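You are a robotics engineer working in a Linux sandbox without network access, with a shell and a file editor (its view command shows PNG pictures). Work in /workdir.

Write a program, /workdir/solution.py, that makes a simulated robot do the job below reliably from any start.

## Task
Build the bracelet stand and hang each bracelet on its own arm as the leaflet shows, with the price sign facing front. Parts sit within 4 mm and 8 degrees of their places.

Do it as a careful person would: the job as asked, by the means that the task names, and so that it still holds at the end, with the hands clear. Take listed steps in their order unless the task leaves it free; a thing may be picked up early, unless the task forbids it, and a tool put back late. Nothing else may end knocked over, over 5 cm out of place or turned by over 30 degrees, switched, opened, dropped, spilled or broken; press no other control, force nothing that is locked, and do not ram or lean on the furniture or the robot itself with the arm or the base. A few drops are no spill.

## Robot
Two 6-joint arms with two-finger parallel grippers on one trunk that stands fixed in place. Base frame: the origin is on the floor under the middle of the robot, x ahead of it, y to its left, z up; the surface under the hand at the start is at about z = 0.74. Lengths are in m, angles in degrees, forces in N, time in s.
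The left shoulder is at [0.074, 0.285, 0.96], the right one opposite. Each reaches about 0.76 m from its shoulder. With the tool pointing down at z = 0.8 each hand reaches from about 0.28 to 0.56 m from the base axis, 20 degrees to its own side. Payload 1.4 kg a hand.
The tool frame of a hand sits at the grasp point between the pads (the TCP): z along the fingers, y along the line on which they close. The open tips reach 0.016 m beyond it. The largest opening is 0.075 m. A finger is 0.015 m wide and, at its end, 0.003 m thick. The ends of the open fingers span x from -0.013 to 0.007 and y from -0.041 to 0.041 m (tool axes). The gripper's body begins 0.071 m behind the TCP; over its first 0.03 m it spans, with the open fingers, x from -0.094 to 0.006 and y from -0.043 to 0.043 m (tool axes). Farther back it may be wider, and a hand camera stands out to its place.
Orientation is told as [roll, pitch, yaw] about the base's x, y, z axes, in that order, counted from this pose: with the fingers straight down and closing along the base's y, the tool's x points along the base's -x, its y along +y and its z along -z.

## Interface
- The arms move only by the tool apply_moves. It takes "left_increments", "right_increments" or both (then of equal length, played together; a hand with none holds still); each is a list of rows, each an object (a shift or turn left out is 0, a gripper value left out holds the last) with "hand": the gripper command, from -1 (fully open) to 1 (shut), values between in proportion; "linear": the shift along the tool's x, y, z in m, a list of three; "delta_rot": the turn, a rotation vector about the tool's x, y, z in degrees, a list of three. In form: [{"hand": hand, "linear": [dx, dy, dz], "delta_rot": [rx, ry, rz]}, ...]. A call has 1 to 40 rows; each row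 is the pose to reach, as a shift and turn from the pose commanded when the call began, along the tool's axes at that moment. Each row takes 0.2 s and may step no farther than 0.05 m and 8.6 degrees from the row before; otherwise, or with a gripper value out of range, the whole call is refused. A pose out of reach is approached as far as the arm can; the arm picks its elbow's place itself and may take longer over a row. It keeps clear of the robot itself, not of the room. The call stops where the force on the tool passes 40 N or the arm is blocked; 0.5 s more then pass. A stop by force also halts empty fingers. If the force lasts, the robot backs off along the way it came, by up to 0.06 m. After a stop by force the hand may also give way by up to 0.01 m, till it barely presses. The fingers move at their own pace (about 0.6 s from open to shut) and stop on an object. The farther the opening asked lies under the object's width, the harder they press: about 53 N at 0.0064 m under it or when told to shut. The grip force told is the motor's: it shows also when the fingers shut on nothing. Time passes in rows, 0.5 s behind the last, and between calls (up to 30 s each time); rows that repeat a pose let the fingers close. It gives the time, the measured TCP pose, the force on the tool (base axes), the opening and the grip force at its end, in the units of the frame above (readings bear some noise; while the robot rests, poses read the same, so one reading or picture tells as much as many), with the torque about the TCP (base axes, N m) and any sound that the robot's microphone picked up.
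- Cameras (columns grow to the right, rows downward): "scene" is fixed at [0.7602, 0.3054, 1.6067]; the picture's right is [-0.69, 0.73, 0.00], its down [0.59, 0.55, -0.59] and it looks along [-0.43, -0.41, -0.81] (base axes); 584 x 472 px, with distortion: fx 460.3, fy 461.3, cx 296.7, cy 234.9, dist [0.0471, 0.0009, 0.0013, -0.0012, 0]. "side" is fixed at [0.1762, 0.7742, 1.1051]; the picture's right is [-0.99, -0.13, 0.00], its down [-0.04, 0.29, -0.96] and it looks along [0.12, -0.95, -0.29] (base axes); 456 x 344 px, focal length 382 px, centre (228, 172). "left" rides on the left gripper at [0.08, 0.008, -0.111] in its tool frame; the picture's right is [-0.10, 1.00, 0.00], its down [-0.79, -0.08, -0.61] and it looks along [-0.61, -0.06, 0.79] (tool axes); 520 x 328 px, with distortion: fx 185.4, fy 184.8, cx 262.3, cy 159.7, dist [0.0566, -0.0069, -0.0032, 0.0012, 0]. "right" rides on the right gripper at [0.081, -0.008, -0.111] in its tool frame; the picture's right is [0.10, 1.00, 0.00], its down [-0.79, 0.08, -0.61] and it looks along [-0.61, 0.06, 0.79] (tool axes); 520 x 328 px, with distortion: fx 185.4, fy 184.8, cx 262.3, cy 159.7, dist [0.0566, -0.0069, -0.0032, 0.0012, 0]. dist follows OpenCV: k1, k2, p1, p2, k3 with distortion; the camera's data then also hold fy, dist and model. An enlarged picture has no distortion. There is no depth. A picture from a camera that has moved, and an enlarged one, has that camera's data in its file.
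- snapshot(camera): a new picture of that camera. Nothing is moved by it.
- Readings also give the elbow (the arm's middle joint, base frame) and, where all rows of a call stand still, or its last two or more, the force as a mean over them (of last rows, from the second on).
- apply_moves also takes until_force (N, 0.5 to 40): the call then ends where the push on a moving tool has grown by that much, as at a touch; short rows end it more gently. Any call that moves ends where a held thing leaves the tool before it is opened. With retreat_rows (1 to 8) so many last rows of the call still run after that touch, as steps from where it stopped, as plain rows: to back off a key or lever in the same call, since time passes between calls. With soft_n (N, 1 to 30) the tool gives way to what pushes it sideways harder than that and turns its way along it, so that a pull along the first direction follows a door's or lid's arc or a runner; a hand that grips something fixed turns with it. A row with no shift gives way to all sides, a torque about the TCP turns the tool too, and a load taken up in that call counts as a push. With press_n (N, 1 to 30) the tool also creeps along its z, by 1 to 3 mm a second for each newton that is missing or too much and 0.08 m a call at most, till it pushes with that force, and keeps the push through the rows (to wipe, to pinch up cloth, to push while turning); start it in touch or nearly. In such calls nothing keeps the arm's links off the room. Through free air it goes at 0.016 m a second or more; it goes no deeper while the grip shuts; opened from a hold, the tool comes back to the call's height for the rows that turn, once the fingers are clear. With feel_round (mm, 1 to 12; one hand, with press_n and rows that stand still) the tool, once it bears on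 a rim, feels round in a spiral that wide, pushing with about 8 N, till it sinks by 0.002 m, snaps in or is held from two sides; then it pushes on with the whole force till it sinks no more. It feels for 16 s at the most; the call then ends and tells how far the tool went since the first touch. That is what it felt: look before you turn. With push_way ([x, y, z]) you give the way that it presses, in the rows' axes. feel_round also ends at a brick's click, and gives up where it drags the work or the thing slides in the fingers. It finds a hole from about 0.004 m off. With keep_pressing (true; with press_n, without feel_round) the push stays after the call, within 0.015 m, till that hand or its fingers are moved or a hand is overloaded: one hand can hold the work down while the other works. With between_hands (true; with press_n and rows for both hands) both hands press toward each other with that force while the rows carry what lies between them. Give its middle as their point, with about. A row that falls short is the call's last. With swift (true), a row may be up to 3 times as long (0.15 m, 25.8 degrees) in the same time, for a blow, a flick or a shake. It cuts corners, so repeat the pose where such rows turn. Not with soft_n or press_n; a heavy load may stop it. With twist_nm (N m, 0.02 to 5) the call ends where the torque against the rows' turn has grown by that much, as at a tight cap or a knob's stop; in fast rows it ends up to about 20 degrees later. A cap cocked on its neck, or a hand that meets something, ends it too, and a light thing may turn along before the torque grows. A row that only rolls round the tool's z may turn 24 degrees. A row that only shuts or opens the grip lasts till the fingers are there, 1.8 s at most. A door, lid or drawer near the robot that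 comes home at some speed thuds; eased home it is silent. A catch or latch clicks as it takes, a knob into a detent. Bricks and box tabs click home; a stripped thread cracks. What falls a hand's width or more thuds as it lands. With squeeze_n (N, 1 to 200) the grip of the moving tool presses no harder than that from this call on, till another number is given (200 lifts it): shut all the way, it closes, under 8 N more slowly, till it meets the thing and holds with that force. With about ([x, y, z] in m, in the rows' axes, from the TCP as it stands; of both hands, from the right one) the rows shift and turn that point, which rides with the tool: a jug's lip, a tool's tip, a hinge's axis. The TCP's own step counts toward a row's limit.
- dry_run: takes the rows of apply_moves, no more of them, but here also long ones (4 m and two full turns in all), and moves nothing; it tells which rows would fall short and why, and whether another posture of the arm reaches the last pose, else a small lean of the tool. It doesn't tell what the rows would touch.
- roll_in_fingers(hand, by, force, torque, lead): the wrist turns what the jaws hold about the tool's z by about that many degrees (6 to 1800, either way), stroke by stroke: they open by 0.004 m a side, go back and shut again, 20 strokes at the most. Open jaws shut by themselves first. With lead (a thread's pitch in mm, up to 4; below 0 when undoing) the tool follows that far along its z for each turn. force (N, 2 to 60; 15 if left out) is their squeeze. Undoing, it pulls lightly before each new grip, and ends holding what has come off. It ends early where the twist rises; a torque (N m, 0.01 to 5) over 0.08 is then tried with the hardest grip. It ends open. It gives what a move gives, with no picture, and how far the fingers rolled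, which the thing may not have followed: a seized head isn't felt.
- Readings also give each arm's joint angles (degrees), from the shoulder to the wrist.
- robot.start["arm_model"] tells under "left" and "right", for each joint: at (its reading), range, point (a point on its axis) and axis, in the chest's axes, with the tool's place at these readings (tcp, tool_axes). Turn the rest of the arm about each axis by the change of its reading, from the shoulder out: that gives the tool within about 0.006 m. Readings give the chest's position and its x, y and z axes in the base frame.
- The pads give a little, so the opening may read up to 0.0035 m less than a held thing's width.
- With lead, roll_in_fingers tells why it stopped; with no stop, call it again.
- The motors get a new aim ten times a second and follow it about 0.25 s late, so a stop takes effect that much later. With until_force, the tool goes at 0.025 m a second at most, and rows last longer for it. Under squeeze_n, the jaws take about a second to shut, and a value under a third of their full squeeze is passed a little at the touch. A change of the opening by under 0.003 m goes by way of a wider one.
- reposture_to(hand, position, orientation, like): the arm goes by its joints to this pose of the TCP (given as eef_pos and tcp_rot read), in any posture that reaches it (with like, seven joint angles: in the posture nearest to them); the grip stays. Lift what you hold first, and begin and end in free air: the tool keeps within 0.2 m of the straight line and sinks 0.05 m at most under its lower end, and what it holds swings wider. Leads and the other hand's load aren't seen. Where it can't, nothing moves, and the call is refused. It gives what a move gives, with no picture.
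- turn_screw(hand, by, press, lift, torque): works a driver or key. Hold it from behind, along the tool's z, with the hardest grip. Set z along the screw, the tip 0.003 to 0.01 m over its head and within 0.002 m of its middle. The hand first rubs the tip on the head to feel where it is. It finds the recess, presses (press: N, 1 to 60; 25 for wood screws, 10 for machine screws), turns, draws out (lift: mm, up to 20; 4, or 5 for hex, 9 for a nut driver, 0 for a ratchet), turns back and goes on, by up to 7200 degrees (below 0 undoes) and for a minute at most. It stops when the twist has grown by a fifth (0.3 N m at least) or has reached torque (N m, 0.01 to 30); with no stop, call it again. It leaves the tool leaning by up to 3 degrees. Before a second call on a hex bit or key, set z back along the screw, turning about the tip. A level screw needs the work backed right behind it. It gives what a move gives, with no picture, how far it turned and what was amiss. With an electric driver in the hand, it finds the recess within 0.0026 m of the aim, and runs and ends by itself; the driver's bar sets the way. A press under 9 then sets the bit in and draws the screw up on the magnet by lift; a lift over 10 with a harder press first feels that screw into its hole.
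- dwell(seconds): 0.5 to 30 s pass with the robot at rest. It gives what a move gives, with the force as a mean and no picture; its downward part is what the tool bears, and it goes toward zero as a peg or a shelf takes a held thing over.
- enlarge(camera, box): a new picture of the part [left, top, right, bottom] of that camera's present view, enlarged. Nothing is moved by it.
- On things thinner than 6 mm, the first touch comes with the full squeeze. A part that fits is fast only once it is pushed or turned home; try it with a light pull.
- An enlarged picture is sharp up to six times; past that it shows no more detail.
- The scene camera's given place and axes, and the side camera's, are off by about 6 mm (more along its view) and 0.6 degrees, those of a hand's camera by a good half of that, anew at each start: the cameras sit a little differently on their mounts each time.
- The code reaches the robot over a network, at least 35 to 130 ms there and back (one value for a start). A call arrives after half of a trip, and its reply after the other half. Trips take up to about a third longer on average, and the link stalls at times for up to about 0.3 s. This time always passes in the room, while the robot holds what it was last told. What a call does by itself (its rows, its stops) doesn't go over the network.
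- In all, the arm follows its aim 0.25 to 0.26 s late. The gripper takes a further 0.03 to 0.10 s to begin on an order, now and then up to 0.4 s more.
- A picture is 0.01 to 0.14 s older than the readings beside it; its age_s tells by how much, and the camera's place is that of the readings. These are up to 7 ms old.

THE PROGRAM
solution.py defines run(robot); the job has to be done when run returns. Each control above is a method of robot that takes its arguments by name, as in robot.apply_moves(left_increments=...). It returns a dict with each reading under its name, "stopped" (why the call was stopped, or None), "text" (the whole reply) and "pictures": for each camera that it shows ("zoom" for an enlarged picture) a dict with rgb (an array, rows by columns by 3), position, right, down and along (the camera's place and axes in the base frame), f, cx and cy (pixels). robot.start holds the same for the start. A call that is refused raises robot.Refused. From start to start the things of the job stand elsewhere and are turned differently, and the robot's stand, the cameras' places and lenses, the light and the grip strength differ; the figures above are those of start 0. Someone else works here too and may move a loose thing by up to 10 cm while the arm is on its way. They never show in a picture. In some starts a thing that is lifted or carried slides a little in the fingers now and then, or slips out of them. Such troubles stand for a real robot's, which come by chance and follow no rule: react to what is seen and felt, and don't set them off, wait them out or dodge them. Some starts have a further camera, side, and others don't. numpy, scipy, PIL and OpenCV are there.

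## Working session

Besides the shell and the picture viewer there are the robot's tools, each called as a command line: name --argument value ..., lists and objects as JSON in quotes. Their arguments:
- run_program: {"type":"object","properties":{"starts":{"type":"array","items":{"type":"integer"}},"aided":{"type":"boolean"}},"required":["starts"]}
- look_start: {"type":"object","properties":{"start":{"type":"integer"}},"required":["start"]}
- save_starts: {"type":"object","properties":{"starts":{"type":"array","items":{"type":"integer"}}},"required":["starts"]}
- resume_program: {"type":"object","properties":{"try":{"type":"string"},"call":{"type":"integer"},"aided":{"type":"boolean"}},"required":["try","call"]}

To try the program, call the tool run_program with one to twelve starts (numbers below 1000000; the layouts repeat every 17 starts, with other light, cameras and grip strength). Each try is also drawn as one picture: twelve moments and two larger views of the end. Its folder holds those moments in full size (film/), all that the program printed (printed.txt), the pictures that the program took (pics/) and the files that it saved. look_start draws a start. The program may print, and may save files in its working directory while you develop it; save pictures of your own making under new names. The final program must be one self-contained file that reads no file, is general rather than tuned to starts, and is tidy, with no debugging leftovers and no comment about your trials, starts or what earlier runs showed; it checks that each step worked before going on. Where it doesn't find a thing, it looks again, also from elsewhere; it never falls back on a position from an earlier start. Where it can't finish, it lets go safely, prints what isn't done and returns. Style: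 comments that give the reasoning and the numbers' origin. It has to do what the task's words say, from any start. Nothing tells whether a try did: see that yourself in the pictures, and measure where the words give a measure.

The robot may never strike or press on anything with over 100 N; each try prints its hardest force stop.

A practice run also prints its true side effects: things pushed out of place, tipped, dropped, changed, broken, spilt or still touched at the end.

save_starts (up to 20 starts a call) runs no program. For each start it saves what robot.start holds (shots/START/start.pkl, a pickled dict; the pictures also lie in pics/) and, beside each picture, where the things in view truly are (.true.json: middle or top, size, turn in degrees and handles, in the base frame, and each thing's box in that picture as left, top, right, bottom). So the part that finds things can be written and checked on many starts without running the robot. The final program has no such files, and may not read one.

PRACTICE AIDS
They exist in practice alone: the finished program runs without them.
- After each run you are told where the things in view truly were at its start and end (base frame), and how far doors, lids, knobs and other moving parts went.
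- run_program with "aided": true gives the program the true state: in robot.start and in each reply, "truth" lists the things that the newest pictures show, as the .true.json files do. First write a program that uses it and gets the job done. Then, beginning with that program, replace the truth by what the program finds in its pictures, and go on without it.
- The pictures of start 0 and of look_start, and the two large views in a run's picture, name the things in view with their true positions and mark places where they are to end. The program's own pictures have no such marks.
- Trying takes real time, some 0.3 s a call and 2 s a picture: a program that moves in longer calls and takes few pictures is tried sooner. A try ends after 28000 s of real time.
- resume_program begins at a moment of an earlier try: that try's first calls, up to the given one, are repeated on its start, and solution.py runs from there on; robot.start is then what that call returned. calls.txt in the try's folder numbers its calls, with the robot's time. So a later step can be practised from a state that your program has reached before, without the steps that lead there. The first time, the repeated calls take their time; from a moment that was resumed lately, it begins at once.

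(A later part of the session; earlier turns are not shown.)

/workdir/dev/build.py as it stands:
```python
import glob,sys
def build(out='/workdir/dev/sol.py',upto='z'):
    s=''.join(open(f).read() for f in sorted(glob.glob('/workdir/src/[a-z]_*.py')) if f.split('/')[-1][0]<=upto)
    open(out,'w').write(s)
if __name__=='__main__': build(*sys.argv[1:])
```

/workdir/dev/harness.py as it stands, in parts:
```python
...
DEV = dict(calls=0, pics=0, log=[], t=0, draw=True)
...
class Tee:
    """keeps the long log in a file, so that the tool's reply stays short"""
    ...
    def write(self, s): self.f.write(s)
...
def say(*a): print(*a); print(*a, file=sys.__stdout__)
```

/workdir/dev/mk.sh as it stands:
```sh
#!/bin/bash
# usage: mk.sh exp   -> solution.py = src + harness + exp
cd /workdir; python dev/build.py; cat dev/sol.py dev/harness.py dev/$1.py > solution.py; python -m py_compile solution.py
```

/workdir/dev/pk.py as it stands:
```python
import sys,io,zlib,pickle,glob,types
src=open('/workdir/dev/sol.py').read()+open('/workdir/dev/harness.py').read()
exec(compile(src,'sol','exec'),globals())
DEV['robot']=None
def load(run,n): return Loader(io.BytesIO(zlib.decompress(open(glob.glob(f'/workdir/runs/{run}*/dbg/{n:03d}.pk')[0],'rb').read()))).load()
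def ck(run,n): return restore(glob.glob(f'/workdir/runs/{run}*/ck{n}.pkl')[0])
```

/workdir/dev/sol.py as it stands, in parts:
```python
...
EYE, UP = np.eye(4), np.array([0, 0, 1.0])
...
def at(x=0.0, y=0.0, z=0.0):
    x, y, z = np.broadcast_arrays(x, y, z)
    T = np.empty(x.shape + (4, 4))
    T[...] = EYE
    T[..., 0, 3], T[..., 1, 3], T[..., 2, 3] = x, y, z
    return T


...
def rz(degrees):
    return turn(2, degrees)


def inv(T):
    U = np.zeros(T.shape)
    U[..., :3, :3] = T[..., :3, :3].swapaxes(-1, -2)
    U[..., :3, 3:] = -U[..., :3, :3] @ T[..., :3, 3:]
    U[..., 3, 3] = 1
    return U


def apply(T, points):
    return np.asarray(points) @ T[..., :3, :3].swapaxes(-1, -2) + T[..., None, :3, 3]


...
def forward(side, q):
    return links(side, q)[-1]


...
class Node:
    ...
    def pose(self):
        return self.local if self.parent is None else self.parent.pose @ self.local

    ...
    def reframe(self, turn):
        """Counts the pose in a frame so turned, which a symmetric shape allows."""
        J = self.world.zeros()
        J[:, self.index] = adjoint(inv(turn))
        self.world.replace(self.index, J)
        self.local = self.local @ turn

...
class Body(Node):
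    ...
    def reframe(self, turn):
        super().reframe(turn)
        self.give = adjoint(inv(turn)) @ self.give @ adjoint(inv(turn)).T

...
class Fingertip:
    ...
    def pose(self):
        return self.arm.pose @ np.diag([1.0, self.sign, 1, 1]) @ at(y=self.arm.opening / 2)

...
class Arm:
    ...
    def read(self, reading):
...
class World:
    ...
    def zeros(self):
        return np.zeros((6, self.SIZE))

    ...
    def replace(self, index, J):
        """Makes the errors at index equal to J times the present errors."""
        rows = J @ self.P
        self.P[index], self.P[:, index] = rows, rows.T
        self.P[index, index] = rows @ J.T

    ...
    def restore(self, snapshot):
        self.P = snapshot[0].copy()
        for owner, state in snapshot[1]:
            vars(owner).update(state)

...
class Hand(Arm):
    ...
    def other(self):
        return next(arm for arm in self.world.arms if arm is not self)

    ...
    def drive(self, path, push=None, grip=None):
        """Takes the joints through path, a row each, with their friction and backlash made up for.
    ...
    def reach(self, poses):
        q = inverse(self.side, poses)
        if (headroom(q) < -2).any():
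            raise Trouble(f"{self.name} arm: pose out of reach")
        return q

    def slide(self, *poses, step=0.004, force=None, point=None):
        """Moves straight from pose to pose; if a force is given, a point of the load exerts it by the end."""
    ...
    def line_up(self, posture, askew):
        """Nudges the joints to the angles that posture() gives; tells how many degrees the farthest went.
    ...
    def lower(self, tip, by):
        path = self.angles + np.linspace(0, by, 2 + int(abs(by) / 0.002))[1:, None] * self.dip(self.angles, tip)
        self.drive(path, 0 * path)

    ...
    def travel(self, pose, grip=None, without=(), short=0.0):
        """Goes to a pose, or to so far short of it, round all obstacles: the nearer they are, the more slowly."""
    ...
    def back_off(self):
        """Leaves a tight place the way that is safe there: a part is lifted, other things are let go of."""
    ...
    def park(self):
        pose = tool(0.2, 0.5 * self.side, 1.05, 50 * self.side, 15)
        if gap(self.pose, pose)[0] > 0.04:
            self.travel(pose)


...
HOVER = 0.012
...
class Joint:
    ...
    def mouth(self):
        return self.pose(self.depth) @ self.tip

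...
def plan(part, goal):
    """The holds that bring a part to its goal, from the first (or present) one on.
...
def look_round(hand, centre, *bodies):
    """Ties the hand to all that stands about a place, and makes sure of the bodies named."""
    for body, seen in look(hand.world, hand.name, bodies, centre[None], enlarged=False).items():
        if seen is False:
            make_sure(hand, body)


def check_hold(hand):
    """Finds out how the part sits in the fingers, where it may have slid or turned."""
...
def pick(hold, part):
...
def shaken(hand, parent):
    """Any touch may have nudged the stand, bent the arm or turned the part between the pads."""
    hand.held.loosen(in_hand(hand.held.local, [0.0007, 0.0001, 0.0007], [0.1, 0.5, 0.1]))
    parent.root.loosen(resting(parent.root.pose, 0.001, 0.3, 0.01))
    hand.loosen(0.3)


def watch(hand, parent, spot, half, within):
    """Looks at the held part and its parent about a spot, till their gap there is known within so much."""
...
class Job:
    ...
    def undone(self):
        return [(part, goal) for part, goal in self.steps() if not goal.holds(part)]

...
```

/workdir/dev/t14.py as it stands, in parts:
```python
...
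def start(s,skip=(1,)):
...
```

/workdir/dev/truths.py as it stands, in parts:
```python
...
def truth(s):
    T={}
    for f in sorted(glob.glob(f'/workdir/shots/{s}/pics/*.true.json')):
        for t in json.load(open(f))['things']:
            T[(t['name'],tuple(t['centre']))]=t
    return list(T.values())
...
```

```bash
cd /workdir; cp -r src src_027; cat > dev/exp8.py <<'EOF'
def run(robot):
    DEV['robot']=robot; sys.stdout=Tee(); DEV['sum']=[]; DEV['t0']=time.time(); DEV['cap']=5000
    t=robot.start['t']
    job,=restore('/workdir/runs/027_start18/ck77.pkl' if t<200 else '/workdir/runs/027_start18/ck675.pkl' if t>1500 else '/workdir/runs/027_start17/ck359.pkl')[:1]
    part,joint=job.undone()[0]
    if part.parent not in job.hands: pick(plan(part,joint)[0],part)
    hold=plan(part,joint)[0]
    hand, parent, depth = hold.hand, joint.parent, joint.depth
    part.reframe(inv(hold.poses[-1]) @ joint.pose())
    half, askew = (0.04, 0.4) if part.kind == "sign" else (0.02, 1.0)
    aim=lambda height, shift=(0, 0), yaw=0: joint.pose(height) @ at(*shift) @ rz(yaw) @ inv(part.local)
    tip=lambda: (part.local @ joint.tip)[:3, 3]
    offset=lambda: apply(inv(joint.pose() @ joint.tip) @ hand.pose, [tip()])[0]
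    poised=lambda shift, askew: hand.poised(aim(depth - joint.lead_in, shift), tip(), HOVER + joint.lead_in, askew)
    def wiggle(middle,r,f,deep):
        height=min(offset()[2],depth)-deep
        poses=np.array([aim(height, middle + r * rz(a)[:2, 0], 2 * askew * rz(a)[1, 0]) for a in range(45, 720, 60)]+[aim(height, middle)])
        F=-f*UP
        hand.drive(hand.reach(poses),np.tile(np.r_[F,np.cross(joint.mouth[:3,3],F)],(len(poses),1)))
    hand.other.park()
    hand.travel(aim(depth + HOVER + 0.004), short=0.05); check_hold(hand); look_round(hand, joint.mouth[:3, 3], parent, part)
    hand.travel(at(z=0.002) @ forward(hand.side, poised((0,0), 0)))
    S={'A':(.0008,0,.005,0),'B':(.001,1,0,.7),'C':(.002,2,0,.7),'D':(.0015,.5,0.001,.7),'E':(.003,1,0,.7)}
    for trial in range(6):
        d=0.0028*rz(60*trial)[:2,0]
        out=''
        for name,(r,f,deep,gain) in S.items():
            shaken(hand,parent); watch(hand, parent, joint.mouth @ at(z=HOVER / 2), half, 0.0006)
            hand.line_up(lambda: poised(d, askew), askew)
            hand.lower(tip(), offset()[2] - depth + 0.005)
            o=offset(); s=f'{name} L'+str(o*1e3); middle=np.zeros(2); k=0
            while k<5 and offset()[2]>depth-.003:
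                wiggle(middle,r,f,deep); o=offset(); middle=middle-gain*o[:2]; s+=str(o*1e3); k+=1
            print('TRIAL',s); out+=f' {name}:{k if offset()[2]<depth-.003 else "x"}'
            if offset()[2]<depth-.003: hand.slide(aim(depth + 0.003, offset()[:2]), aim(depth + HOVER), step=0.002)
            else: hand.lower(tip(), offset()[2] - depth - HOVER)
        say(out)
EOF
bash dev/mk.sh exp8; grep -n "plug\|checkpoint\|RECOVER" runs/027_start17/log.txt | head -40
```

```text
41:checkpoint 37 t 95.2
59:plug c49 t129 cpu13 right cost 0.0 at [ 73.6   1.2 138.9] tall post
103:checkpoint 74 t 178.7
123:plug c88 t213 cpu14 right cost 0.1 at [ 53.7   0.1 105.5] medium post
188:checkpoint 124 t 284.5
206:plug c137 t320 cpu16 right cost 1.1 at [20.  -0.1 52.5] short post
412:RECOVER 256 right arm: pose out of reach
413:checkpoint 256 t 589.7
416:checkpoint 256 t 589.7
432:plug c267 t649 cpu340 right cost 0.2 at [48.7 -0.7 42.2] bar
463:checkpoint 285 t 686.3
480:plug c297 t719 cpu343 left cost 1.1 at [32.3 -0.3 -6.9] bar
530:checkpoint 325 t 776.4
548:plug c338 t812 cpu346 right cost 0.1 at [30.8  0.6  8.9] bar
588:checkpoint 359 t 851.2
604:plug c370 t881 cpu352 right cost 2.3 at [10.6 -0.1 64.3] cone
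830:RECOVER 528 right arm: right hand out of reach, approached as far as the arm can
831:checkpoint 528 t 1072.1
835:checkpoint 530 t 1075.5
836:plug c530 t1076 cpu371 right cost 3.9 at [12.  -0.3 62.6] cone
864:RECOVER 554 the right arm would meet the robot's body
865:checkpoint 554 t 1127.8
885:checkpoint 578 t 1185.5
886:plug c578 t1186 cpu374 right cost 4.0 at [11.9 -0.3 63.3] cone
970:RECOVER 636 the right arm would meet the robot's body
971:checkpoint 636 t 1276.6
996:checkpoint 661 t 1353.6
1011:plug c671 t1380 cpu387 right cost 4.8 at [13.1 -1.7 63.1] cone
1393:RECOVER 924 the cone does not enter its joint
1394:checkpoint 924 t 1723.7
1409:checkpoint 942 t 1780.0
1410:plug c942 t1780 cpu428 right cost 6.1 at [11.2 -0.1 65. ] cone
1414:RECOVER 944 the cone has slipped out of the fingers
1415:checkpoint 944 t 1793.0
1451:checkpoint 979 t 1911.1
1469:RECOVER 992 the cone is not in its place
1470:checkpoint 992 t 1954.2
1503:checkpoint 1028 t 2055.0
1505:RECOVER 1028 no grasp brings the cone to its place
1506:checkpoint 1028 t 2055.0
```

resume_program --try "027_start18" --call 77

```text
start 18: the program ran to its end; ended at 1123 s after 388 calls; force stops 0; side effects: w stand post medium is still touched; picture: runs/028_start18/film.png
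truly, at the start (base frame, m): stand base middle [0.476, 0.041, 0.753], turned 87.0 degrees; short post middle [0.292, -0.088, 0.785], turned 7.0 degrees; linen bracelet bar middle [0.465, 0.258, 0.756], turned -93.0 degrees; medium post middle [0.602, -0.174, 0.818], turned -75.0 degrees; linen bracelet bar middle [0.527, 0.256, 0.756], turned 93.0 degrees; tall post middle [0.638, -0.31, 0.846], turned -75.0 degrees; linen bracelet bar middle [0.606, 0.28, 0.756], turned -75.0 degrees; red stone bracelet middle [0.439, -0.23, 0.786], turned -78.0 degrees; orange stone bracelet middle [0.372, 0.323, 0.786], turned -77.0 degrees; green stone bracelet middle [0.359, 0.377, 0.786], turned -77.0 degrees; black stone bracelet middle [0.417, -0.122, 0.786], turned -78.0 degrees; blue stone bracelet middle [0.428, -0.176, 0.786], turned -78.0 degrees; pink stone bracelet middle [0.385, 0.267, 0.786], turned -77.0 degrees; bracelet price sign middle [0.544, -0.221, 0.779], turned -75.0 degrees; ring cone middle [0.28, -0.269, 0.776], turned 105.0 degrees; bracelet holder middle [0.372, 0.322, 0.754], turned -77.0 degrees
truly, at the end (base frame, m): stand base middle [0.476, 0.041, 0.753], turned 87.0 degrees; short post middle [0.521, 0.038, 0.793], turned 87.0 degrees; linen bracelet bar middle [0.465, 0.258, 0.756], turned -93.0 degrees; medium post middle [0.448, 0.046, 0.85], turned -94.0 degrees; linen bracelet bar middle [0.527, 0.256, 0.756], turned 93.0 degrees; tall post middle [0.638, -0.31, 0.846], turned -75.0 degrees; linen bracelet bar middle [0.606, 0.28, 0.756], turned -75.0 degrees; red stone bracelet middle [0.439, -0.23, 0.786], turned -78.0 degrees; orange stone bracelet middle [0.372, 0.323, 0.786], turned -77.0 degrees; green stone bracelet middle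 [0.359, 0.377, 0.786], turned -77.0 degrees; black stone bracelet middle [0.417, -0.122, 0.786], turned -78.0 degrees; blue stone bracelet middle [0.428, -0.176, 0.786], turned -78.0 degrees; pink stone bracelet middle [0.385, 0.267, 0.786], turned -77.0 degrees; bracelet price sign middle [0.544, -0.221, 0.779], turned -75.0 degrees; ring cone middle [0.28, -0.269, 0.776], turned 105.0 degrees; bracelet holder middle [0.428, -0.177, 0.754], turned -78.0 degrees
 A:x B:3 C:1 D:2 E:x
 A:5 B:3 C:x D:4 E:x
 A:1 B:2 C:1 D:2 E:2
 A:1 B:2 C:1 D:1 E:3
 A:x B:3 C:1 D:4 E:3
 A:x B:x C:4 D:3 E:x
```

```bash
cd /workdir; grep TRIAL runs/028_start18/log.txt | sed 's/  */ /g'
```

```text
TRIAL A L[ 3.2 -1. 18.2][ 3.3 -0.8 18.2][ 2.5 -0.4 18.3][ 2.3 -1.2 18.3][ 2.8 -2.6 18.3][ 2.3 -2. 18.5]
TRIAL B L[ 3.5 -0.4 18.7][ 2. 0.9 18.9][-0.4 0.5 16.6][ 0.2 0.9 14.7]
TRIAL C L[ 3.7 -0.1 17.8][ 1.7 2.5 14.7]
TRIAL D L[ 3.4 -0.4 18.3][-0.3 0.5 16.9][-1.2 -0.3 14.5]
TRIAL E L[ 3.3 -0.2 17.7][ 0.9 2.6 17.3][ 1.3 2.6 17.2][-2.7 -0.5 18.3][-0.2 -1.3 18.4][-1.2 -1.6 18.3]
TRIAL A L[ 3.1 2.1 18.8][ 2.5 1.1 17.9][ 1.8 1.5 17.6][ 0.7 0.7 17.1][ 1.4 1.3 17. ][ 1.4 1.7 14. ]
TRIAL B L[ 1.4 2.1 17.9][-0.9 0.4 17.4][-0.1 0.7 15.5][-0.1 1.2 13.3]
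TRIAL C L[ 1.8 1.9 17.8][ 0.4 1.8 18.5][-0.3 1.3 18.5][-0.5 1.2 18.4][-0.4 1. 18.3][-1. 0. 17.4]
TRIAL D L[ 1.5 2.1 17.8][-1.7 0.1 17.3][ 0. 0.1 17. ][-0.3 0.4 15.1][-0.5 -0.3 13.1]
TRIAL E L[ 2.1 2.4 18. ][-1. 1.6 18.5][ 0.4 1.1 17.7][ 0.7 1. 17. ][ 0.6 1. 16.7][-2.1 -1.9 17.6]
TRIAL A L[-1.1 2. 18.3][-0.5 0.5 12.9]
TRIAL B L[-1. 2.2 17.9][-0.1 1.9 17.4][ 0.4 1.2 14.7]
TRIAL C L[-0.6 1.1 20.1][ 0.2 0.9 13.9]
TRIAL D L[-1.2 1.4 18.4][-1.1 0.7 17.4][-1. -0.4 14.7]
TRIAL E L[-0.9 2.6 17.6][ 0.5 1.5 15.7][ 0.5 1.7 14.9]
TRIAL A L[-2.8 -0.7 17.6][-3. -1.7 13.6]
TRIAL B L[-2.3 -0. 17.4][-0.3 0.9 15.4][ 0.3 1.5 12.4]
TRIAL C L[-2. -0.4 16.3][-0.5 0.5 10.1]
TRIAL D L[-3. -0.7 17.4][-1.4 -0.2 14.2]
TRIAL E L[-2.2 0.1 17.6][-2.3 -0.1 18.1][-0.5 0.3 17.1][-0.9 -0.1 12.3]
TRIAL A L[-0.7 -3. 17.3][ 0.3 -4.1 17.6][ 1. -4. 18.3][ 2.4 -3.1 18. ][ 2.5 -4.2 17.8][ 0.8 -3.3 17.8]
TRIAL B L[-0.4 -2.5 17.9][-1.3 -1.9 18.6][-0. 0.2 17. ][ 1.5 2. 13.8]
TRIAL C L[-1. -2.9 17.8][-0.5 0.2 13.3]
TRIAL D L[-1.7 -2.9 17.6][-2.8 -1.3 18.5][-0.9 -0.3 17.3][-0.9 -0.2 15.9][-1.2 -0.3 15. ]
TRIAL E L[-0.7 -2.2 16.9][-2. 0.2 17.8][-1.1 -0.3 15.4][-1. -0.3 13.1]
TRIAL A L[ 1.9 -2.7 17.7][ 1.8 -3.8 17.8][ 1.7 -4.1 17.9][ 2.5 -3. 17.8][ 1.7 -3.3 17.7][ 1.8 -4. 17.8]
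TRIAL B L[ 1.8 -3.2 18.1][-1.1 0.7 17.8][-1.6 0. 18.2][-1.4 -0.3 17.1][-1.5 -0.7 16.3][-0.8 -0.6 15.1]
TRIAL C L[ 1.5 -2.9 18.1][-0.6 -2. 18.7][-1. -2.2 18.7][-0.5 0.3 15.7][-0.4 0.2 11. ]
TRIAL D L[ 0.7 -1.8 17.4][ 0.8 -0.4 18.1][ 0.4 1.1 16.9][ 0.2 1.2 14.8]
TRIAL E L[ 1. -2. 18.1][-0.7 -0. 17.4][-0.3 0.2 16.8][ 0.1 -0.5 17.4][-0.8 -0.2 15.2][-0.8 -1. 16.4]
```

```bash
cd /workdir; python - <<'EOF'
s=open('dev/exp8.py').read()
s=s.replace("S={'A':(.0008,0,.005,0),'B':(.001,1,0,.7),'C':(.002,2,0,.7),'D':(.0015,.5,0.001,.7),'E':(.003,1,0,.7)}","S={'D':(.0015,.5,0.001,.7),'F':(.0008,.5,0.001,.5),'G':(.0012,.2,0.002,.7)}")
s=s.replace("wiggle(middle,r,f,deep); o","wiggle(middle,r,f+.3*k,deep); o").replace("k<5","k<7").replace("d=0.0028*","d=0.001*")
s=s.replace("        for name,(r,f,deep,gain) in S.items():\n","        for name,(r,f,deep,gain) in S.items():\n          try:\n")
s=s.replace("        say(out)","          except Trouble as e: out+=f' {name}:{e}'; hand.back_off(); hand.travel(at(z=0.002) @ forward(hand.side, poised((0,0), 0)))\n        say(out)")
open('dev/exp8.py','w').write(s)
EOF
bash dev/mk.sh exp8
```

```text
(no output)
```

resume_program --try "027_start18" --call 675

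```text
start 18: the program ran to its end; ended at 2315 s after 290 calls; force stops 0; side effects: w stand sign is still touched; picture: runs/029_start18/film.png
truly, at the start (base frame, m): stand base middle [0.476, 0.041, 0.753], turned 87.0 degrees; short post middle [0.292, -0.088, 0.785], turned 7.0 degrees; linen bracelet bar middle [0.465, 0.258, 0.756], turned -93.0 degrees; medium post middle [0.602, -0.174, 0.818], turned -75.0 degrees; linen bracelet bar middle [0.527, 0.256, 0.756], turned 93.0 degrees; tall post middle [0.638, -0.31, 0.846], turned -75.0 degrees; linen bracelet bar middle [0.606, 0.28, 0.756], turned -75.0 degrees; red stone bracelet middle [0.439, -0.23, 0.786], turned -78.0 degrees; orange stone bracelet middle [0.372, 0.323, 0.786], turned -77.0 degrees; green stone bracelet middle [0.359, 0.377, 0.786], turned -77.0 degrees; black stone bracelet middle [0.417, -0.122, 0.786], turned -78.0 degrees; blue stone bracelet middle [0.428, -0.176, 0.786], turned -78.0 degrees; pink stone bracelet middle [0.385, 0.267, 0.786], turned -77.0 degrees; bracelet price sign middle [0.544, -0.221, 0.779], turned -75.0 degrees; ring cone middle [0.28, -0.269, 0.776], turned 105.0 degrees; bracelet holder middle [0.372, 0.322, 0.754], turned -77.0 degrees
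truly, at the end (base frame, m): stand base middle [0.476, 0.041, 0.753], turned 87.0 degrees; short post middle [0.521, 0.038, 0.793], turned 87.0 degrees; linen bracelet bar middle [0.373, 0.049, 0.782], turned -95.0 degrees; medium post middle [0.446, 0.043, 0.82], turned -4.0 degrees; linen bracelet bar middle [0.475, 0.046, 0.782], turned 84.0 degrees; tall post middle [0.371, -0.1, 0.768], turned 86.0 degrees; linen bracelet bar middle [0.521, 0.038, 0.836], turned -94.0 degrees; red stone bracelet middle [0.439, -0.23, 0.786], turned -78.0 degrees; orange stone bracelet middle [0.372, 0.323, 0.786], turned -77.0 degrees; green stone bracelet middle [0.359, 0.377, 0.786], turned -77.0 degrees; black stone bracelet middle [0.417, -0.124, 0.786], turned -78.0 degrees; blue stone bracelet middle [0.428, -0.176, 0.786], turned -78.0 degrees; pink stone bracelet middle [0.385, 0.267, 0.786], turned -77.0 degrees; bracelet price sign middle [0.58, -0.01, 0.805], turned 86.0 degrees; ring cone middle [0.587, 0.09, 0.79], turned 120.0 degrees; bracelet holder middle [0.428, -0.177, 0.754], turned -78.0 degrees
 D:x F:4 G:6
 D:x F:x G:x
 D:3 F:x G:x
 D:3 F:3 G:2
 D:3 F:x G:1
 D:7 F:3 G:x
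```

resume_program --try "027_start17" --call 359

```text
start 17: the program ran to its end; ended at 1859 s after 607 calls; force stops 0; side effects: w stand cone is still touched; picture: runs/030_start17/film.png
truly, at the start (base frame, m): stand base middle [0.278, -0.158, 0.753], turned -104.0 degrees; short post middle [0.593, -0.492, 0.785], turned 150.0 degrees; linen bracelet bar middle [0.361, 0.088, 0.756], turned -60.0 degrees; medium post middle [0.394, -0.343, 0.818], turned -91.0 degrees; linen bracelet bar middle [0.381, 0.259, 0.756], turned -1.0 degrees; tall post middle [0.39, -0.483, 0.846], turned -91.0 degrees; linen bracelet bar middle [0.498, -0.082, 0.756], turned 93.0 degrees; red stone bracelet middle [0.231, -0.444, 0.786], turned -91.0 degrees; orange stone bracelet middle [0.228, 0.093, 0.786], turned -77.0 degrees; green stone bracelet middle [0.215, 0.146, 0.786], turned -77.0 degrees; black stone bracelet middle [0.232, -0.334, 0.786], turned -91.0 degrees; blue stone bracelet middle [0.232, -0.389, 0.786], turned -91.0 degrees; pink stone bracelet middle [0.241, 0.037, 0.786], turned -77.0 degrees; bracelet price sign middle [0.325, -0.372, 0.779], turned -91.0 degrees; ring cone middle [0.336, -0.548, 0.776], turned 177.0 degrees; bracelet holder middle [0.228, 0.091, 0.754], turned -77.0 degrees
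truly, at the end (base frame, m): stand base middle [0.31, -0.152, 0.753], turned -109.0 degrees; short post middle [0.267, -0.137, 0.793], turned -108.0 degrees; linen bracelet bar middle [0.267, -0.137, 0.836], turned -108.0 degrees; medium post middle [0.338, -0.161, 0.82], turned -109.0 degrees; linen bracelet bar middle [0.338, -0.162, 0.891], turned -109.0 degrees; tall post middle [0.409, -0.186, 0.848], turned -109.0 degrees; linen bracelet bar middle [0.409, -0.186, 0.946], turned 71.0 degrees; red stone bracelet middle [0.231, -0.444, 0.786], turned -91.0 degrees; orange stone bracelet middle [0.228, 0.093, 0.786], turned -77.0 degrees; green stone bracelet middle [0.215, 0.146, 0.786], turned -77.0 degrees; black stone bracelet middle [0.232, -0.334, 0.786], turned -91.0 degrees; blue stone bracelet middle [0.232, -0.389, 0.786], turned -91.0 degrees; pink stone bracelet middle [0.241, 0.037, 0.786], turned -77.0 degrees; bracelet price sign middle [0.325, -0.372, 0.779], turned -91.0 degrees; ring cone middle [0.2, -0.16, 0.815], turned -167.0 degrees; bracelet holder middle [0.228, 0.091, 0.754], turned -77.0 degrees
 D:2 F:0 G:0
 D:3 F:5 G:5
 D:the cone is not in its place F:3 G:5
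 D:3 F:4 G:7
 D:5 F:6 G:the cone is not in its place
 D:x F:7 G:x
```

```bash
cd /workdir; grep -h TRIAL runs/029*/log.txt runs/030*/log.txt | sed 's/  */ /g'
```

```text
TRIAL D L[ 3.2 -3.7 10.8][ 1.5 -0.4 13.3][-1. -1.8 14.6][-2.4 -0.7 11.2][-3.1 0.8 11.3][ 0.7 -1.3 11.4][-0.7 1.5 10.9][-0.9 1.4 10.9]
TRIAL F L[ 0.7 3.4 10.1][-0.5 -1.2 14.4][ 2.4 -1.4 12.6][ 2.1 -0.8 12.4][-0.5 0.6 4.7]
TRIAL G L[ 1.9 -0.5 9.9][ 0.7 2.5 10.6][-1.9 -1.2 10.9][-0.6 0.5 10.8][ 0.6 1.2 11.2][ 3. -5.6 18.3][-1.1 1.2 5. ]
TRIAL D L[ 1. -0.8 11.5][ 1.3 -1.4 12.2][ 2.5 -4.5 18.2][ 0.5 0.3 18.8][-1.2 2.3 12.4][-1.6 2.3 11.8][-1.9 1.5 11.3][-1.5 0.9 11.3]
TRIAL F L[0.4 2. 9.4][ 1.1 -0.2 11.8][-0.1 -0.7 9.9][-1.3 0.6 10.9][ 1. -5.3 18.1][-2.7 4.1 10. ][-1.5 -0. 10.1][-0.9 -2.6 9.9]
TRIAL G L[-0.9 2.7 7.6][ 0.7 -0.3 11.5][-0.4 0.5 11.3][-1.1 2. 8.8][ 1.9 -6.2 20.9][-0.7 -0.3 11.3][ 0.7 -3.9 21. ][-2.4 3.6 13.6]
TRIAL D L[-0.7 -0.5 9.9][0.1 0. 9.5][-0.1 -0.8 11. ][-1.4 1. 2.9]
TRIAL F L[ 0.4 -2.4 11.7][ 0.7 -2.9 9.3][-0.7 -1.5 9.7][-0.6 0.7 9. ][ 2.1 -7.3 22.6][-4.6 2.8 8.7][-3. 0.5 8.8][-3.5 1.8 8.7]
TRIAL G L[ 3. -0.7 13.7][ 5.8 -6.6 27.4][-0.2 4.6 14.3][-0.8 -3.2 13.9][-3.3 -3.1 25.3][-1.2 3.3 14.3][ 1.5 -2.1 17.3][-0.5 1.5 13.9]
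TRIAL D L[-0.4 -1.2 11. ][ 1.3 -1.8 11.6][-1. -0.5 7.1][-1.7 -0.1 6.4]
TRIAL F L[ 0.2 -0.4 10.9][ 1.2 -2.9 11.4][ 0.6 -4. 15.6][-1.5 0.6 6.4]
TRIAL G L[-0.5 -0.3 11. ][-1. 1.4 10.8][-0.3 1.5 6.5]
TRIAL D L[ 0.1 -0.8 8.7][-0.8 1.8 9. ][ 1.8 -5.1 16.6][-1.9 2.4 6.6]
TRIAL F L[-0.4 -1. 8.9][-1. 0.9 9. ][-0.5 -0.8 8.9][-0.6 -0.6 9.5][-1. 0.6 8.8][-0.4 -0.4 7.7][ 0.2 -0.5 7.9][0.3 0.4 8.2]
TRIAL G L[-0.1 -1.3 10.3][-1.1 1.2 3.5]
TRIAL D L[ 0.1 -0.3 9.9][-1. -0. 9.][-1.6 -0. 11.7][-1.6 -1.1 10.9][ 0.4 -3.9 15.7][-1. 3.8 11.2][-0.2 -0.9 12.4][-0.8 -0.4 3.2]
TRIAL F L[ 1.4 -2.4 9.9][ 2.8 -4.4 18.8][-0. -2.1 17.2][-2. 1.2 5.9]
TRIAL G L[ 1.4 -1.3 10.2][ 1.5 -0.8 14.4][ 0.9 -0.6 11.6][-2.1 -0.5 10.5][-2. -4.6 15.7][-1. 1.3 10.9][ 2. -5.6 22.2][ 0.8 7.5 12.2]
TRIAL D L[ 0.8 -1.3 10.3][0. 0.6 9.4][-0.3 0.3 8.2]
TRIAL F L[ 1. -0.2 8.3]
TRIAL G L[1.1 0. 7.5]
TRIAL D L[-0.6 0.8 10.9][-2. 0.4 11.7][ 0.6 -0.3 10.2][0.2 0. 8.9]
TRIAL F L[-2.1 1. 11.6][-1.3 -0.1 12.2][-1.6 -0.2 12.4][-1.1 -0.1 12.3][ 0.8 -0. 10.4][ 0.6 -0. 8.9]
TRIAL G L[-1.3 1.3 11.4][-2.5 1.2 12.1][-1.6 0.4 11.8][-1.9 0.6 12.1][ 0.7 -0.5 10. ][ 0.7 -0.5 8.1]
TRIAL F L[-2.1 -0.4 11.6][ 0.5 -0.6 10.6][ 0.1 -0.3 9.1][-0.2 -0.5 7.9]
TRIAL G L[-2. 0.7 11.2][-2.7 1.1 11.8][-1. 0.5 11.7][-1. 0.6 12. ][ 0.5 0.2 10.1][ 0.2 -0. 7.8]
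TRIAL D L[-2.5 -0.1 11.1][-2.7 0.6 11.7][ 0.1 -0. 10.1][0.2 0.3 8.8]
TRIAL F L[-2.1 0. 11.1][-2.8 -0.1 11.7][ 0.4 0.2 10.6][1.1 0. 9.3][1. 0.5 7.1]
TRIAL G L[-2. 0.3 11.2][-2.6 -0.5 11.6][-3. 0.2 11.9][-1.7 -0.1 11.7][-1.5 0.7 12.1][-1.1 0.4 12.1][ 1.3 -1. 10. ][ 1. -1.1 7.6]
TRIAL D L[-2.3 -0.9 11. ][-0.9 0.3 11.2][-1.7 1. 11.4][-0.5 0.3 10.9][ 0.1 -0.2 9.9][0.2 0. 8.9]
TRIAL F L[-0.6 -1.2 10.4][-1.1 -0.7 10.8][-0.6 -0.4 10.7][-0.6 0.2 10.9][-0.7 0.7 11. ][ 0.7 -0.1 9.7][-0.3 0.4 8.8]
TRIAL D L[-0.3 -1.1 10.7][-0.9 -0.6 11.3][-0.8 -0.6 11.3][-0.3 -0.1 11.1][-0.5 1. 11.2][-0.8 1. 11.5][-1. 0.8 11.9][ 1.2 -0.2 9.9]
TRIAL F L[-0.1 -0.6 11.1][-1. 1. 11.8][-0.8 0.8 11.9][-1.2 -0.2 11.9][-0.9 -0.5 12. ][-0.1 -0.4 11.9][ 0.7 0.6 11. ][0.4 0.8 9. ]
TRIAL G L[-0.3 -1.4 10.8][-0.8 -1. 11.4][-1.9 -0.4 11.4][-1.1 -0.2 11.3][-0.9 0.4 11.5][-1.2 0.5 11.4][-1.1 1. 11.5][-0.5 0.9 11.6]
```

View /workdir/runs/029_start18/film.png

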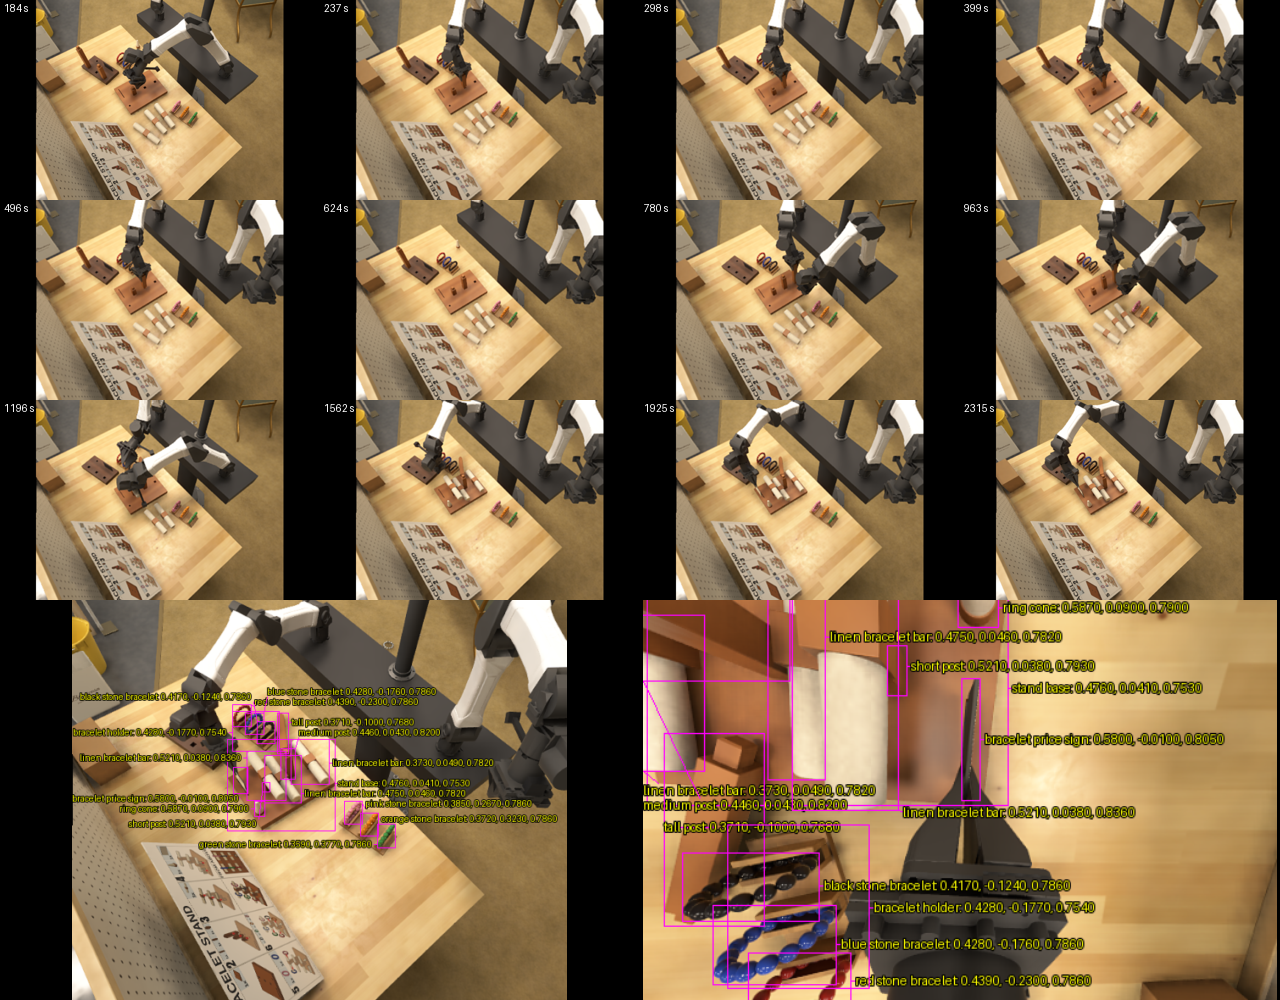

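```bash
cd /workdir; grep -v nudge runs/029_start18/log.txt | head -24 | cut -c1-170; grep -n "go_and_see" runs/029_start18/log.txt | head; sed -n 673,678p runs/029_start18/calls.txt; sed -n 673,678p runs/027_start18/calls.txt; ls -la --time-style=full-iso runs/029_start18 runs/030_start17 | cut -c30-
```

```text
pick c675 t0 cpu1 right cost 3.3 at [11.1 -0.  50.5] sign
  p178 c678 right f191 sign True 0.92/0.91/36 moved 1.5/0.3 +1/3
  p179 c680 right f334 sign True 0.97/0.81/87 moved 2.1/0.4 +2/3
  slide c681 miss [ 0.3  1.2 -0.5] 0.2 deg Fz -1 w 17.2 
  p180 c682 right f312 sign True 1.00/1.00/89 moved 0.8/0.1 +2/3
  slide c683 miss [0.5 1.2 0.1] 0.1 deg Fz 1 w 17.2 
  slide c685 miss [-1.1 -0.9 -2.4] 0.2 deg Fz -0 w 2.0 kg 0.10
  p181 c686 right f284 sign True 0.97/0.90/88 moved 2.8/1.7 +2/3
  p182 c689 right f284 sign True 1.00/1.00/88 moved 0.7/0.2 +3/3
  p183 c690 right f191 base True 0.94/0.68/111 moved 0.1/0.0; sign True 1.00/1.00/59 moved 0.2/0.2 +3/3
  p184 c692 right f542 sign True 0.90/0.70/168 moved 0.7/0.3; base True 1.00/1.00/148 moved 1.0/0.1 +1/3
  p185 c693 scene f2568 sign True 0.98/0.96/130 moved 2.2/0.2; base True 0.91/0.85/215 moved 1.2/0.1 +3/3
   doubt 0.55
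TRIAL D L[ 3.2 -3.7 10.8][ 1.5 -0.4 13.3][-1.  -1.8 14.6][-2.4 -0.7 11.2][-3.1  0.8 11.3][ 0.7 -1.3 11.4][-0.7  1.5 10.9][-0.9  1.4 10.9]
  p186 c713 right f519 sign True 0.99/0.99/163 moved 0.4/0.1; base True 0.97/0.92/201 moved 2.6/0.2 +3/3
  p187 c714 scene f2568 sign True 1.00/1.00/128 moved 0.9/0.1; base True 0.94/0.88/199 moved 1.0/0.1 +3/3
   doubt 0.45
TRIAL F L[ 0.7  3.4 10.1][-0.5 -1.2 14.4][ 2.4 -1.4 12.6][ 2.1 -0.8 12.4][-0.5  0.6  4.7]
  slide c732 miss [-0.6 -1.6 -3. ] 0.7 deg Fz 0 w 2.0 kg 0.11
  p188 c733 right f487 sign True 0.99/0.97/154 moved 0.7/0.5; base True 1.00/1.00/112 moved 1.7/0.2 +3/3
  p189 c734 scene f2595 sign True 0.99/0.71/129 moved 0.3/0.2; base True 0.80/0.71/214 moved 0.3/0.0 +3/3
   doubt 0.45
TRIAL G L[ 1.9 -0.5  9.9][ 0.7  2.5 10.6][-1.9 -1.2 10.9][-0.6  0.5 10.8][ 0.6  1.2 11.2][ 3.  -5.6 18.3][-1.1  1.2  5. ]
  slide c748 miss [4.4 0.9 8.8] 1.0 deg Fz 1 w 2.0 kg 0.11
673 1542.6 s apply_moves
674 1546.0 s apply_moves
675 1546.1 s enlarge
676 1553.9 s apply_moves
677 1558.0 s apply_moves
678 1558.1 s enlarge
673 1543.2 s apply_moves
674 1546.7 s apply_moves
675 1546.8 s enlarge
676 1554.7 s apply_moves
677 1559.3 s apply_moves
678 1559.4 s enlarge


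4096 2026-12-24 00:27:52.130079337 +0000 .
4096 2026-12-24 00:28:47.006081651 +0000 ..
2505 1970-01-01 00:00:00.000000000 +0000 calls.txt
4096 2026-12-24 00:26:00.514074629 +0000 dbg
4096 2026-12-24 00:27:52.102079335 +0000 film
2772 1970-01-01 00:00:00.000000000 +0000 film.png
5728 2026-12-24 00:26:44.030076464 +0000 log.txt
4096 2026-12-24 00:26:00.367771646 +0000 pics
  78 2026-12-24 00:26:44.030076464 +0000 printed.txt
6427 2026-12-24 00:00:42.755610026 +0000 solution.py



4096 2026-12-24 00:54:22.678146423 +0000 .
4096 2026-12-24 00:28:47.006081651 +0000 ..
1528 1970-01-01 00:00:00.000000000 +0000 calls.txt
2288 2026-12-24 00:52:19.942141246 +0000 dbg
4096 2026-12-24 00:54:22.290146407 +0000 film
8097 1970-01-01 00:00:00.000000000 +0000 film.png
5727 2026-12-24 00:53:03.242143073 +0000 log.txt
0480 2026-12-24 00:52:19.745834454 +0000 pics
 132 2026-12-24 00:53:03.246143073 +0000 printed.txt
6427 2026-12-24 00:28:47.011491709 +0000 solution.py
```

```bash
cd /workdir; cat dev/t47.py; cat dev/fake.py; cat dev/truths.py | head -30; ls shots | tr '\n' ' '
```

```text
from pk import *
job,*m=ck('027_start24',162); part,goal=job.undone()[0]; W=job.world
obstacles = [(SHAPES["trunk"], EYE)] + [(b.shape, b.pose) for b in W.bodies if b is not part]
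for dx in (-.005,0,.005,.012):
  here=Site(at(dx)@part.pose, [(0, 0, 0.015), (0, 0, 0.032)]); t=time.time()
  G=part.shape.grasps(60000)
  for h in W.arms:
    f=best_holds(h,[here],*G,obstacles)
    print(dx,h.name,len(f),['%.1f'%x.cost for x in f[:5]], *([inverse(h.side,f[0].poses[0]@f[0].grasp),f[0].grasp[:3,3]*1e3,f[0].grasp[:3,2]*100] if f else []),'%.1fs'%(time.time()-t))
print(robot_model:=pickle.load(open('/workdir/shots/0/start.pkl','rb'))['arm_model']['left'])
"""Smoke test without the simulator: ideal sight, arms with a friction band."""
import sys,time,os,io,contextlib
import numpy as np, sol
from sol import *
from mont import load
from feas import layout
class Fake:
    class Refused(Exception): pass
    def __init__(self,s):
        self.start=load(s); self.r={k:v for k,v in self.start.items() if k.startswith(('left','right'))}; self.n=0; self.t=0
    def bind(self,W):
        self.W=W; self.cmd={a.name:a.command.copy() for a in W.arms}; self.q={a.name:a.q.copy() for a in W.arms}
    def dry_run(self,**k): self.dry=getattr(self,'dry',0)+1; return {'text':'every row is in reach'}
    def apply_moves(self,**k):
        (key,rows),=k.items(); n=key.split('_')[0]; a=next(a for a in self.W.arms if a.name==n); self.n+=1; self.t+=.5+.2*len(rows)
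        F=Friction(a)
        if a.held: F.trim[12]=a.held.shape.weight
        for r in rows:
            T=self.cmd[n]@from_twist(np.r_[r['linear'],np.radians(r['delta_rot'])]); aim=inverse(a.side,T); q=self.q[n]
            if not np.isnan(aim).any(): self.q[n]=np.clip(q,aim-F.lead(q,np.ones(6))[0],aim-F.lead(q,-np.ones(6))[0])
            if 'hand' in r:
                w=(1-r['hand'])/2*.075; self.r[n+'_grip_width']=w if w>0 else self.width-.0007
        self.cmd[n]=T; P=forward(a.side,self.q[n])
        self.r[n+'_eef_pos']=P[:3,3]; self.r[n+'_tcp_rot']=Rotation.from_matrix((P@inv(DOWN))[:3,:3]).as_euler('xyz',degrees=True)
        return dict(self.r,stopped=None,text='')
def trial(s):
    R=Fake(s); job=Job(R); W=job.world; R.bind(W); W.P*=0; out=[]; t0=time.time()
    sol.look=lambda w,n,b,*a,**k:dict.fromkeys(b,True); sol.shaken=lambda *a:0
    World.doubt=lambda *a:np.eye(6)*1e-10
    def stock(self,suspect=None):
        for h in self.hands: h.park()
        if self.surveyed: return
        k=0; self.surveyed=True; slots=list(self.slots.values())
        for n,(kind,T) in layout(s).items():
            if kind=='trunk': continue
            if kind=='bar': k+=1; n=f'bar {k}'
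            (slots.pop() if kind=='slot' else self.things[n]).local=T
    Job.prepare=lambda self:0
    Job.take_stock=stock
    def close(hold,part): R.width=hold.width; return _close(hold,part)
    sol.close_on=close
    def rec(self,t,f): out.append(f'[{self.undone()[0][0].kind if self.undone() else ""}: {t}]'); _rec(self,t,f)
    Job.recover=rec
    for n in ('drag','take_over','set_down'): setattr(sol,n,lambda *a,n=n:(out.append(n+(str(a[1].round(3)) if n=='drag' else ':'+a[-1].kind if n=='take_over' else '')),ORIG[n](*a)))
    with open(f'/tmp/fake{s}.txt','w') as f, contextlib.redirect_stdout(f):
        for h in job.hands:
            x,y,_=h.pose[:3,3]; h.drive(h.between(h.angles,h.reach(tool(x-.02,y,1.02,0,6)),.02)[1:])
        job.work(); job.leave()
    print(s,' '.join(out),'| undone',len(job.undone()),'calls',R.n,'dry',getattr(R,'dry',0),'t %.0f cpu %.0f'%(R.t,time.time()-t0),flush=True)
_close,_rec=sol.close_on,Job.recover; ORIG={n:getattr(sol,n) for n in ('drag','take_over','set_down')}
for s in sys.argv[1:]: trial(int(s))
import json,glob
def truth(s):
    T={}
    for f in sorted(glob.glob(f'/workdir/shots/{s}/pics/*.true.json')):
        for t in json.load(open(f))['things']:
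            T[(t['name'],tuple(t['centre']))]=t
    return list(T.values())
if __name__=='__main__':
    import collections
    by=collections.defaultdict(list)
    for s in range(17):
        for t in truth(s): by[t['name']].append((s,t['centre'],t['yaw'],t['size'],{k:v for k,v in t.items() if k not in('name','centre','yaw','size','box','foot_top_z')}))
    for n,l in by.items():
        print(n,l[0][3],l[0][4])
        if 'stone' in n and 'orange' not in n and 'blue' not in n: continue
        print('  ','; '.join(f'{s}:({c[0]:.3f},{c[1]:.3f},{c[2]:.3f}) {y:.0f}' for s,c,y,_,_ in l))
0 1 10 11 12 13 14 15 16 17 18 2 24 3 31 34 35 4 41 5 51 6 7 8 9 
```

```bash
cd /workdir/dev; export OMP_NUM_THREADS=1 OPENBLAS_NUM_THREADS=1; python - <<'EOF'
from truths import truth
import numpy as np
for s in range(17):
    T=truth(s); out=[]
    for key in ('base','bar','short','cone','holder','sign'):
        L=[t for t in T if key in t['name'] and not (key=='bar' and 'base' in t['name'])]
        out.append(key+' '+' '.join('(%.2f,%.2f,%.0f)'%(*t['centre'][:2],t['yaw']) for t in L))
    print(s,' | '.join(out))
from pk import *
job,*m=ck('027_start24',162)
for n,b in job.things.items():
    if 'bar' in n or n in('leaflet','carton'): print(n,b.pose[:3,3]*1e3,np.degrees(np.arctan2(b.pose[1,0],b.pose[0,0])))
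EOF
grep -n "seek bar\|RECOVER" ../runs/027_start24/log.txt | head -20
```

```text
0 base (0.28,-0.16,-104) | bar (0.36,0.09,-60) (0.38,0.26,-1) (0.50,-0.08,93) | short (0.59,-0.49,150) | cone (0.34,-0.55,177) | holder (0.23,0.09,-77) | sign (0.33,-0.37,-91)
1 base (0.48,0.04,87) | bar (0.46,0.26,-93) (0.53,0.26,93) (0.61,0.28,-75) | short (0.29,-0.09,7) | cone (0.28,-0.27,105) | holder (0.37,0.32,-77) | sign (0.54,-0.22,-75)
2 base (0.31,-0.02,-90) | bar (0.40,0.23,-86) (0.54,0.03,93) (0.47,0.21,96) | short (0.35,-0.24,-173) | cone (0.60,-0.20,135) | holder (0.25,0.22,-89) | sign (0.45,-0.26,-93)
3 base (0.35,-0.12,-96) | bar (0.40,0.13,-90) (0.45,0.21,92) (0.52,0.22,-88) | short (0.67,-0.32,-137) | cone (0.59,-0.29,-142) | holder (0.27,0.09,-80) | sign (0.40,-0.32,-97)
4 base (0.37,-0.04,-98) | bar (0.42,0.19,-88) (0.49,0.22,-82) (0.59,0.09,-88) | short (0.59,-0.12,94) | cone (0.64,-0.28,77) | holder (0.32,0.22,-70) | sign (0.48,-0.28,-103)
5 base (0.48,-0.16,-83) | bar (0.45,0.09,-97) (0.53,0.11,-88) (0.62,0.10,-89) | short (0.46,-0.32,-179) | cone (0.64,-0.42,85) | holder (0.37,-0.38,-108) | sign (0.53,-0.40,-86)
6 base (0.32,-0.00,-89) | bar (0.56,0.15,92) (0.35,0.20,-82) (0.50,0.15,-91) | short (0.32,-0.32,-62) | cone (0.55,-0.10,-109) | holder (0.24,0.24,-90) | sign (0.55,-0.18,-112)
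7 base (0.51,-0.15,-96) | bar (0.55,0.08,-74) (0.34,0.18,84) (0.69,0.10,71) | short (0.55,-0.57,143) | cone (0.45,-0.50,-129) | holder (0.45,-0.38,-80) | sign (0.57,-0.35,-97)
8 base (0.47,-0.10,-88) | bar (0.45,0.15,-96) (0.53,0.11,-80) (0.61,0.17,85) | short (0.72,-0.49,77) | cone (0.65,-0.37,-80) | holder (0.35,0.18,-91) | sign (0.47,-0.38,-79)
9 base (0.39,-0.01,-79) | bar (0.43,0.27,-93) (0.50,0.27,-101) (0.59,0.13,79) | short (0.43,-0.28,124) | cone (0.39,-0.37,-26) | holder (0.33,0.23,-96) | sign (0.53,-0.22,-108)
10 base (0.42,-0.02,-86) | bar (0.40,0.25,-84) (0.47,0.24,-84) (0.55,0.21,70) | short (0.25,-0.25,-147) | cone (0.44,-0.23,105) | holder (0.28,0.23,-98) | sign (0.47,-0.28,-113)
11 base (0.47,-0.11,82) | bar (0.34,0.21,-89) (0.54,0.15,-93) (0.62,0.13,94) | short (0.48,-0.40,-10) | cone (0.44,-0.28,98) | holder (0.35,-0.36,-91) | sign (0.56,-0.36,-73)
12 base (0.42,-0.10,-86) | bar (0.49,0.13,-101) (0.45,0.31,-175) (0.60,0.12,-93) | short (0.75,-0.30,102) | cone (0.48,-0.53,-177) | holder (0.33,0.14,-105) | sign (0.48,-0.32,-81)
13 base (0.33,-0.08,88) | bar (0.52,-0.01,-91) (0.42,0.25,77) (0.52,0.20,-103) | short (0.36,-0.27,-35) | cone (0.19,-0.32,113) | holder (0.30,0.20,-93) | sign (0.45,-0.28,-99)
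14 base (0.43,0.01,-91) | bar (0.48,0.24,-76) (0.59,0.24,105) (0.52,0.39,-170) | short (0.29,-0.17,82) | cone (0.46,-0.15,-134) | holder (0.39,-0.28,-106) | sign (0.63,-0.17,-91)
15 base (0.33,0.03,-87) | bar (0.38,0.24,-70) (0.55,0.04,93) (0.29,0.38,-170) | short (0.29,-0.40,15) | cone (0.56,-0.32,145) | holder (0.28,0.23,-90) | sign (0.40,-0.20,-84)
16 base (0.53,-0.12,-94) | bar (0.50,0.18,-90) (0.57,0.15,-84) (0.64,0.10,-89) | short (0.34,-0.20,-34) | cone (0.34,-0.43,98) | holder (0.44,-0.34,-74) | sign (0.57,-0.35,-70)
leaflet [769.5  96.6 740. ] -3.535310854228713
carton [ 917.8 -546.   740.1] 8.46425931850315
bar 1 [550.   83.1 756.5] -73.17337791994251
bar 2 [689.1 101.6 756.5] -108.83411522460051
bar 3 [342.7 185.8 756.5] -94.8456745321131
9:   seek bar 0.94 [550.2  83.  756.5] False
10:   seek bar 0.96 [689.  101.3 756.5] False
11:   seek bar 0.96 [342.9 186.1 756.5] False
163:RECOVER 162 no grasp brings the bar to its place
167:RECOVER 162 no grasp brings the bar to its place
172:RECOVER 189 no grasp brings the bar to its place
178:RECOVER 219 no grasp brings the bar to its place
183:RECOVER 246 no grasp brings the bar to its place
189:RECOVER 276 no grasp brings the bar to its place
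193:RECOVER 298 no grasp brings the bar to its place
```

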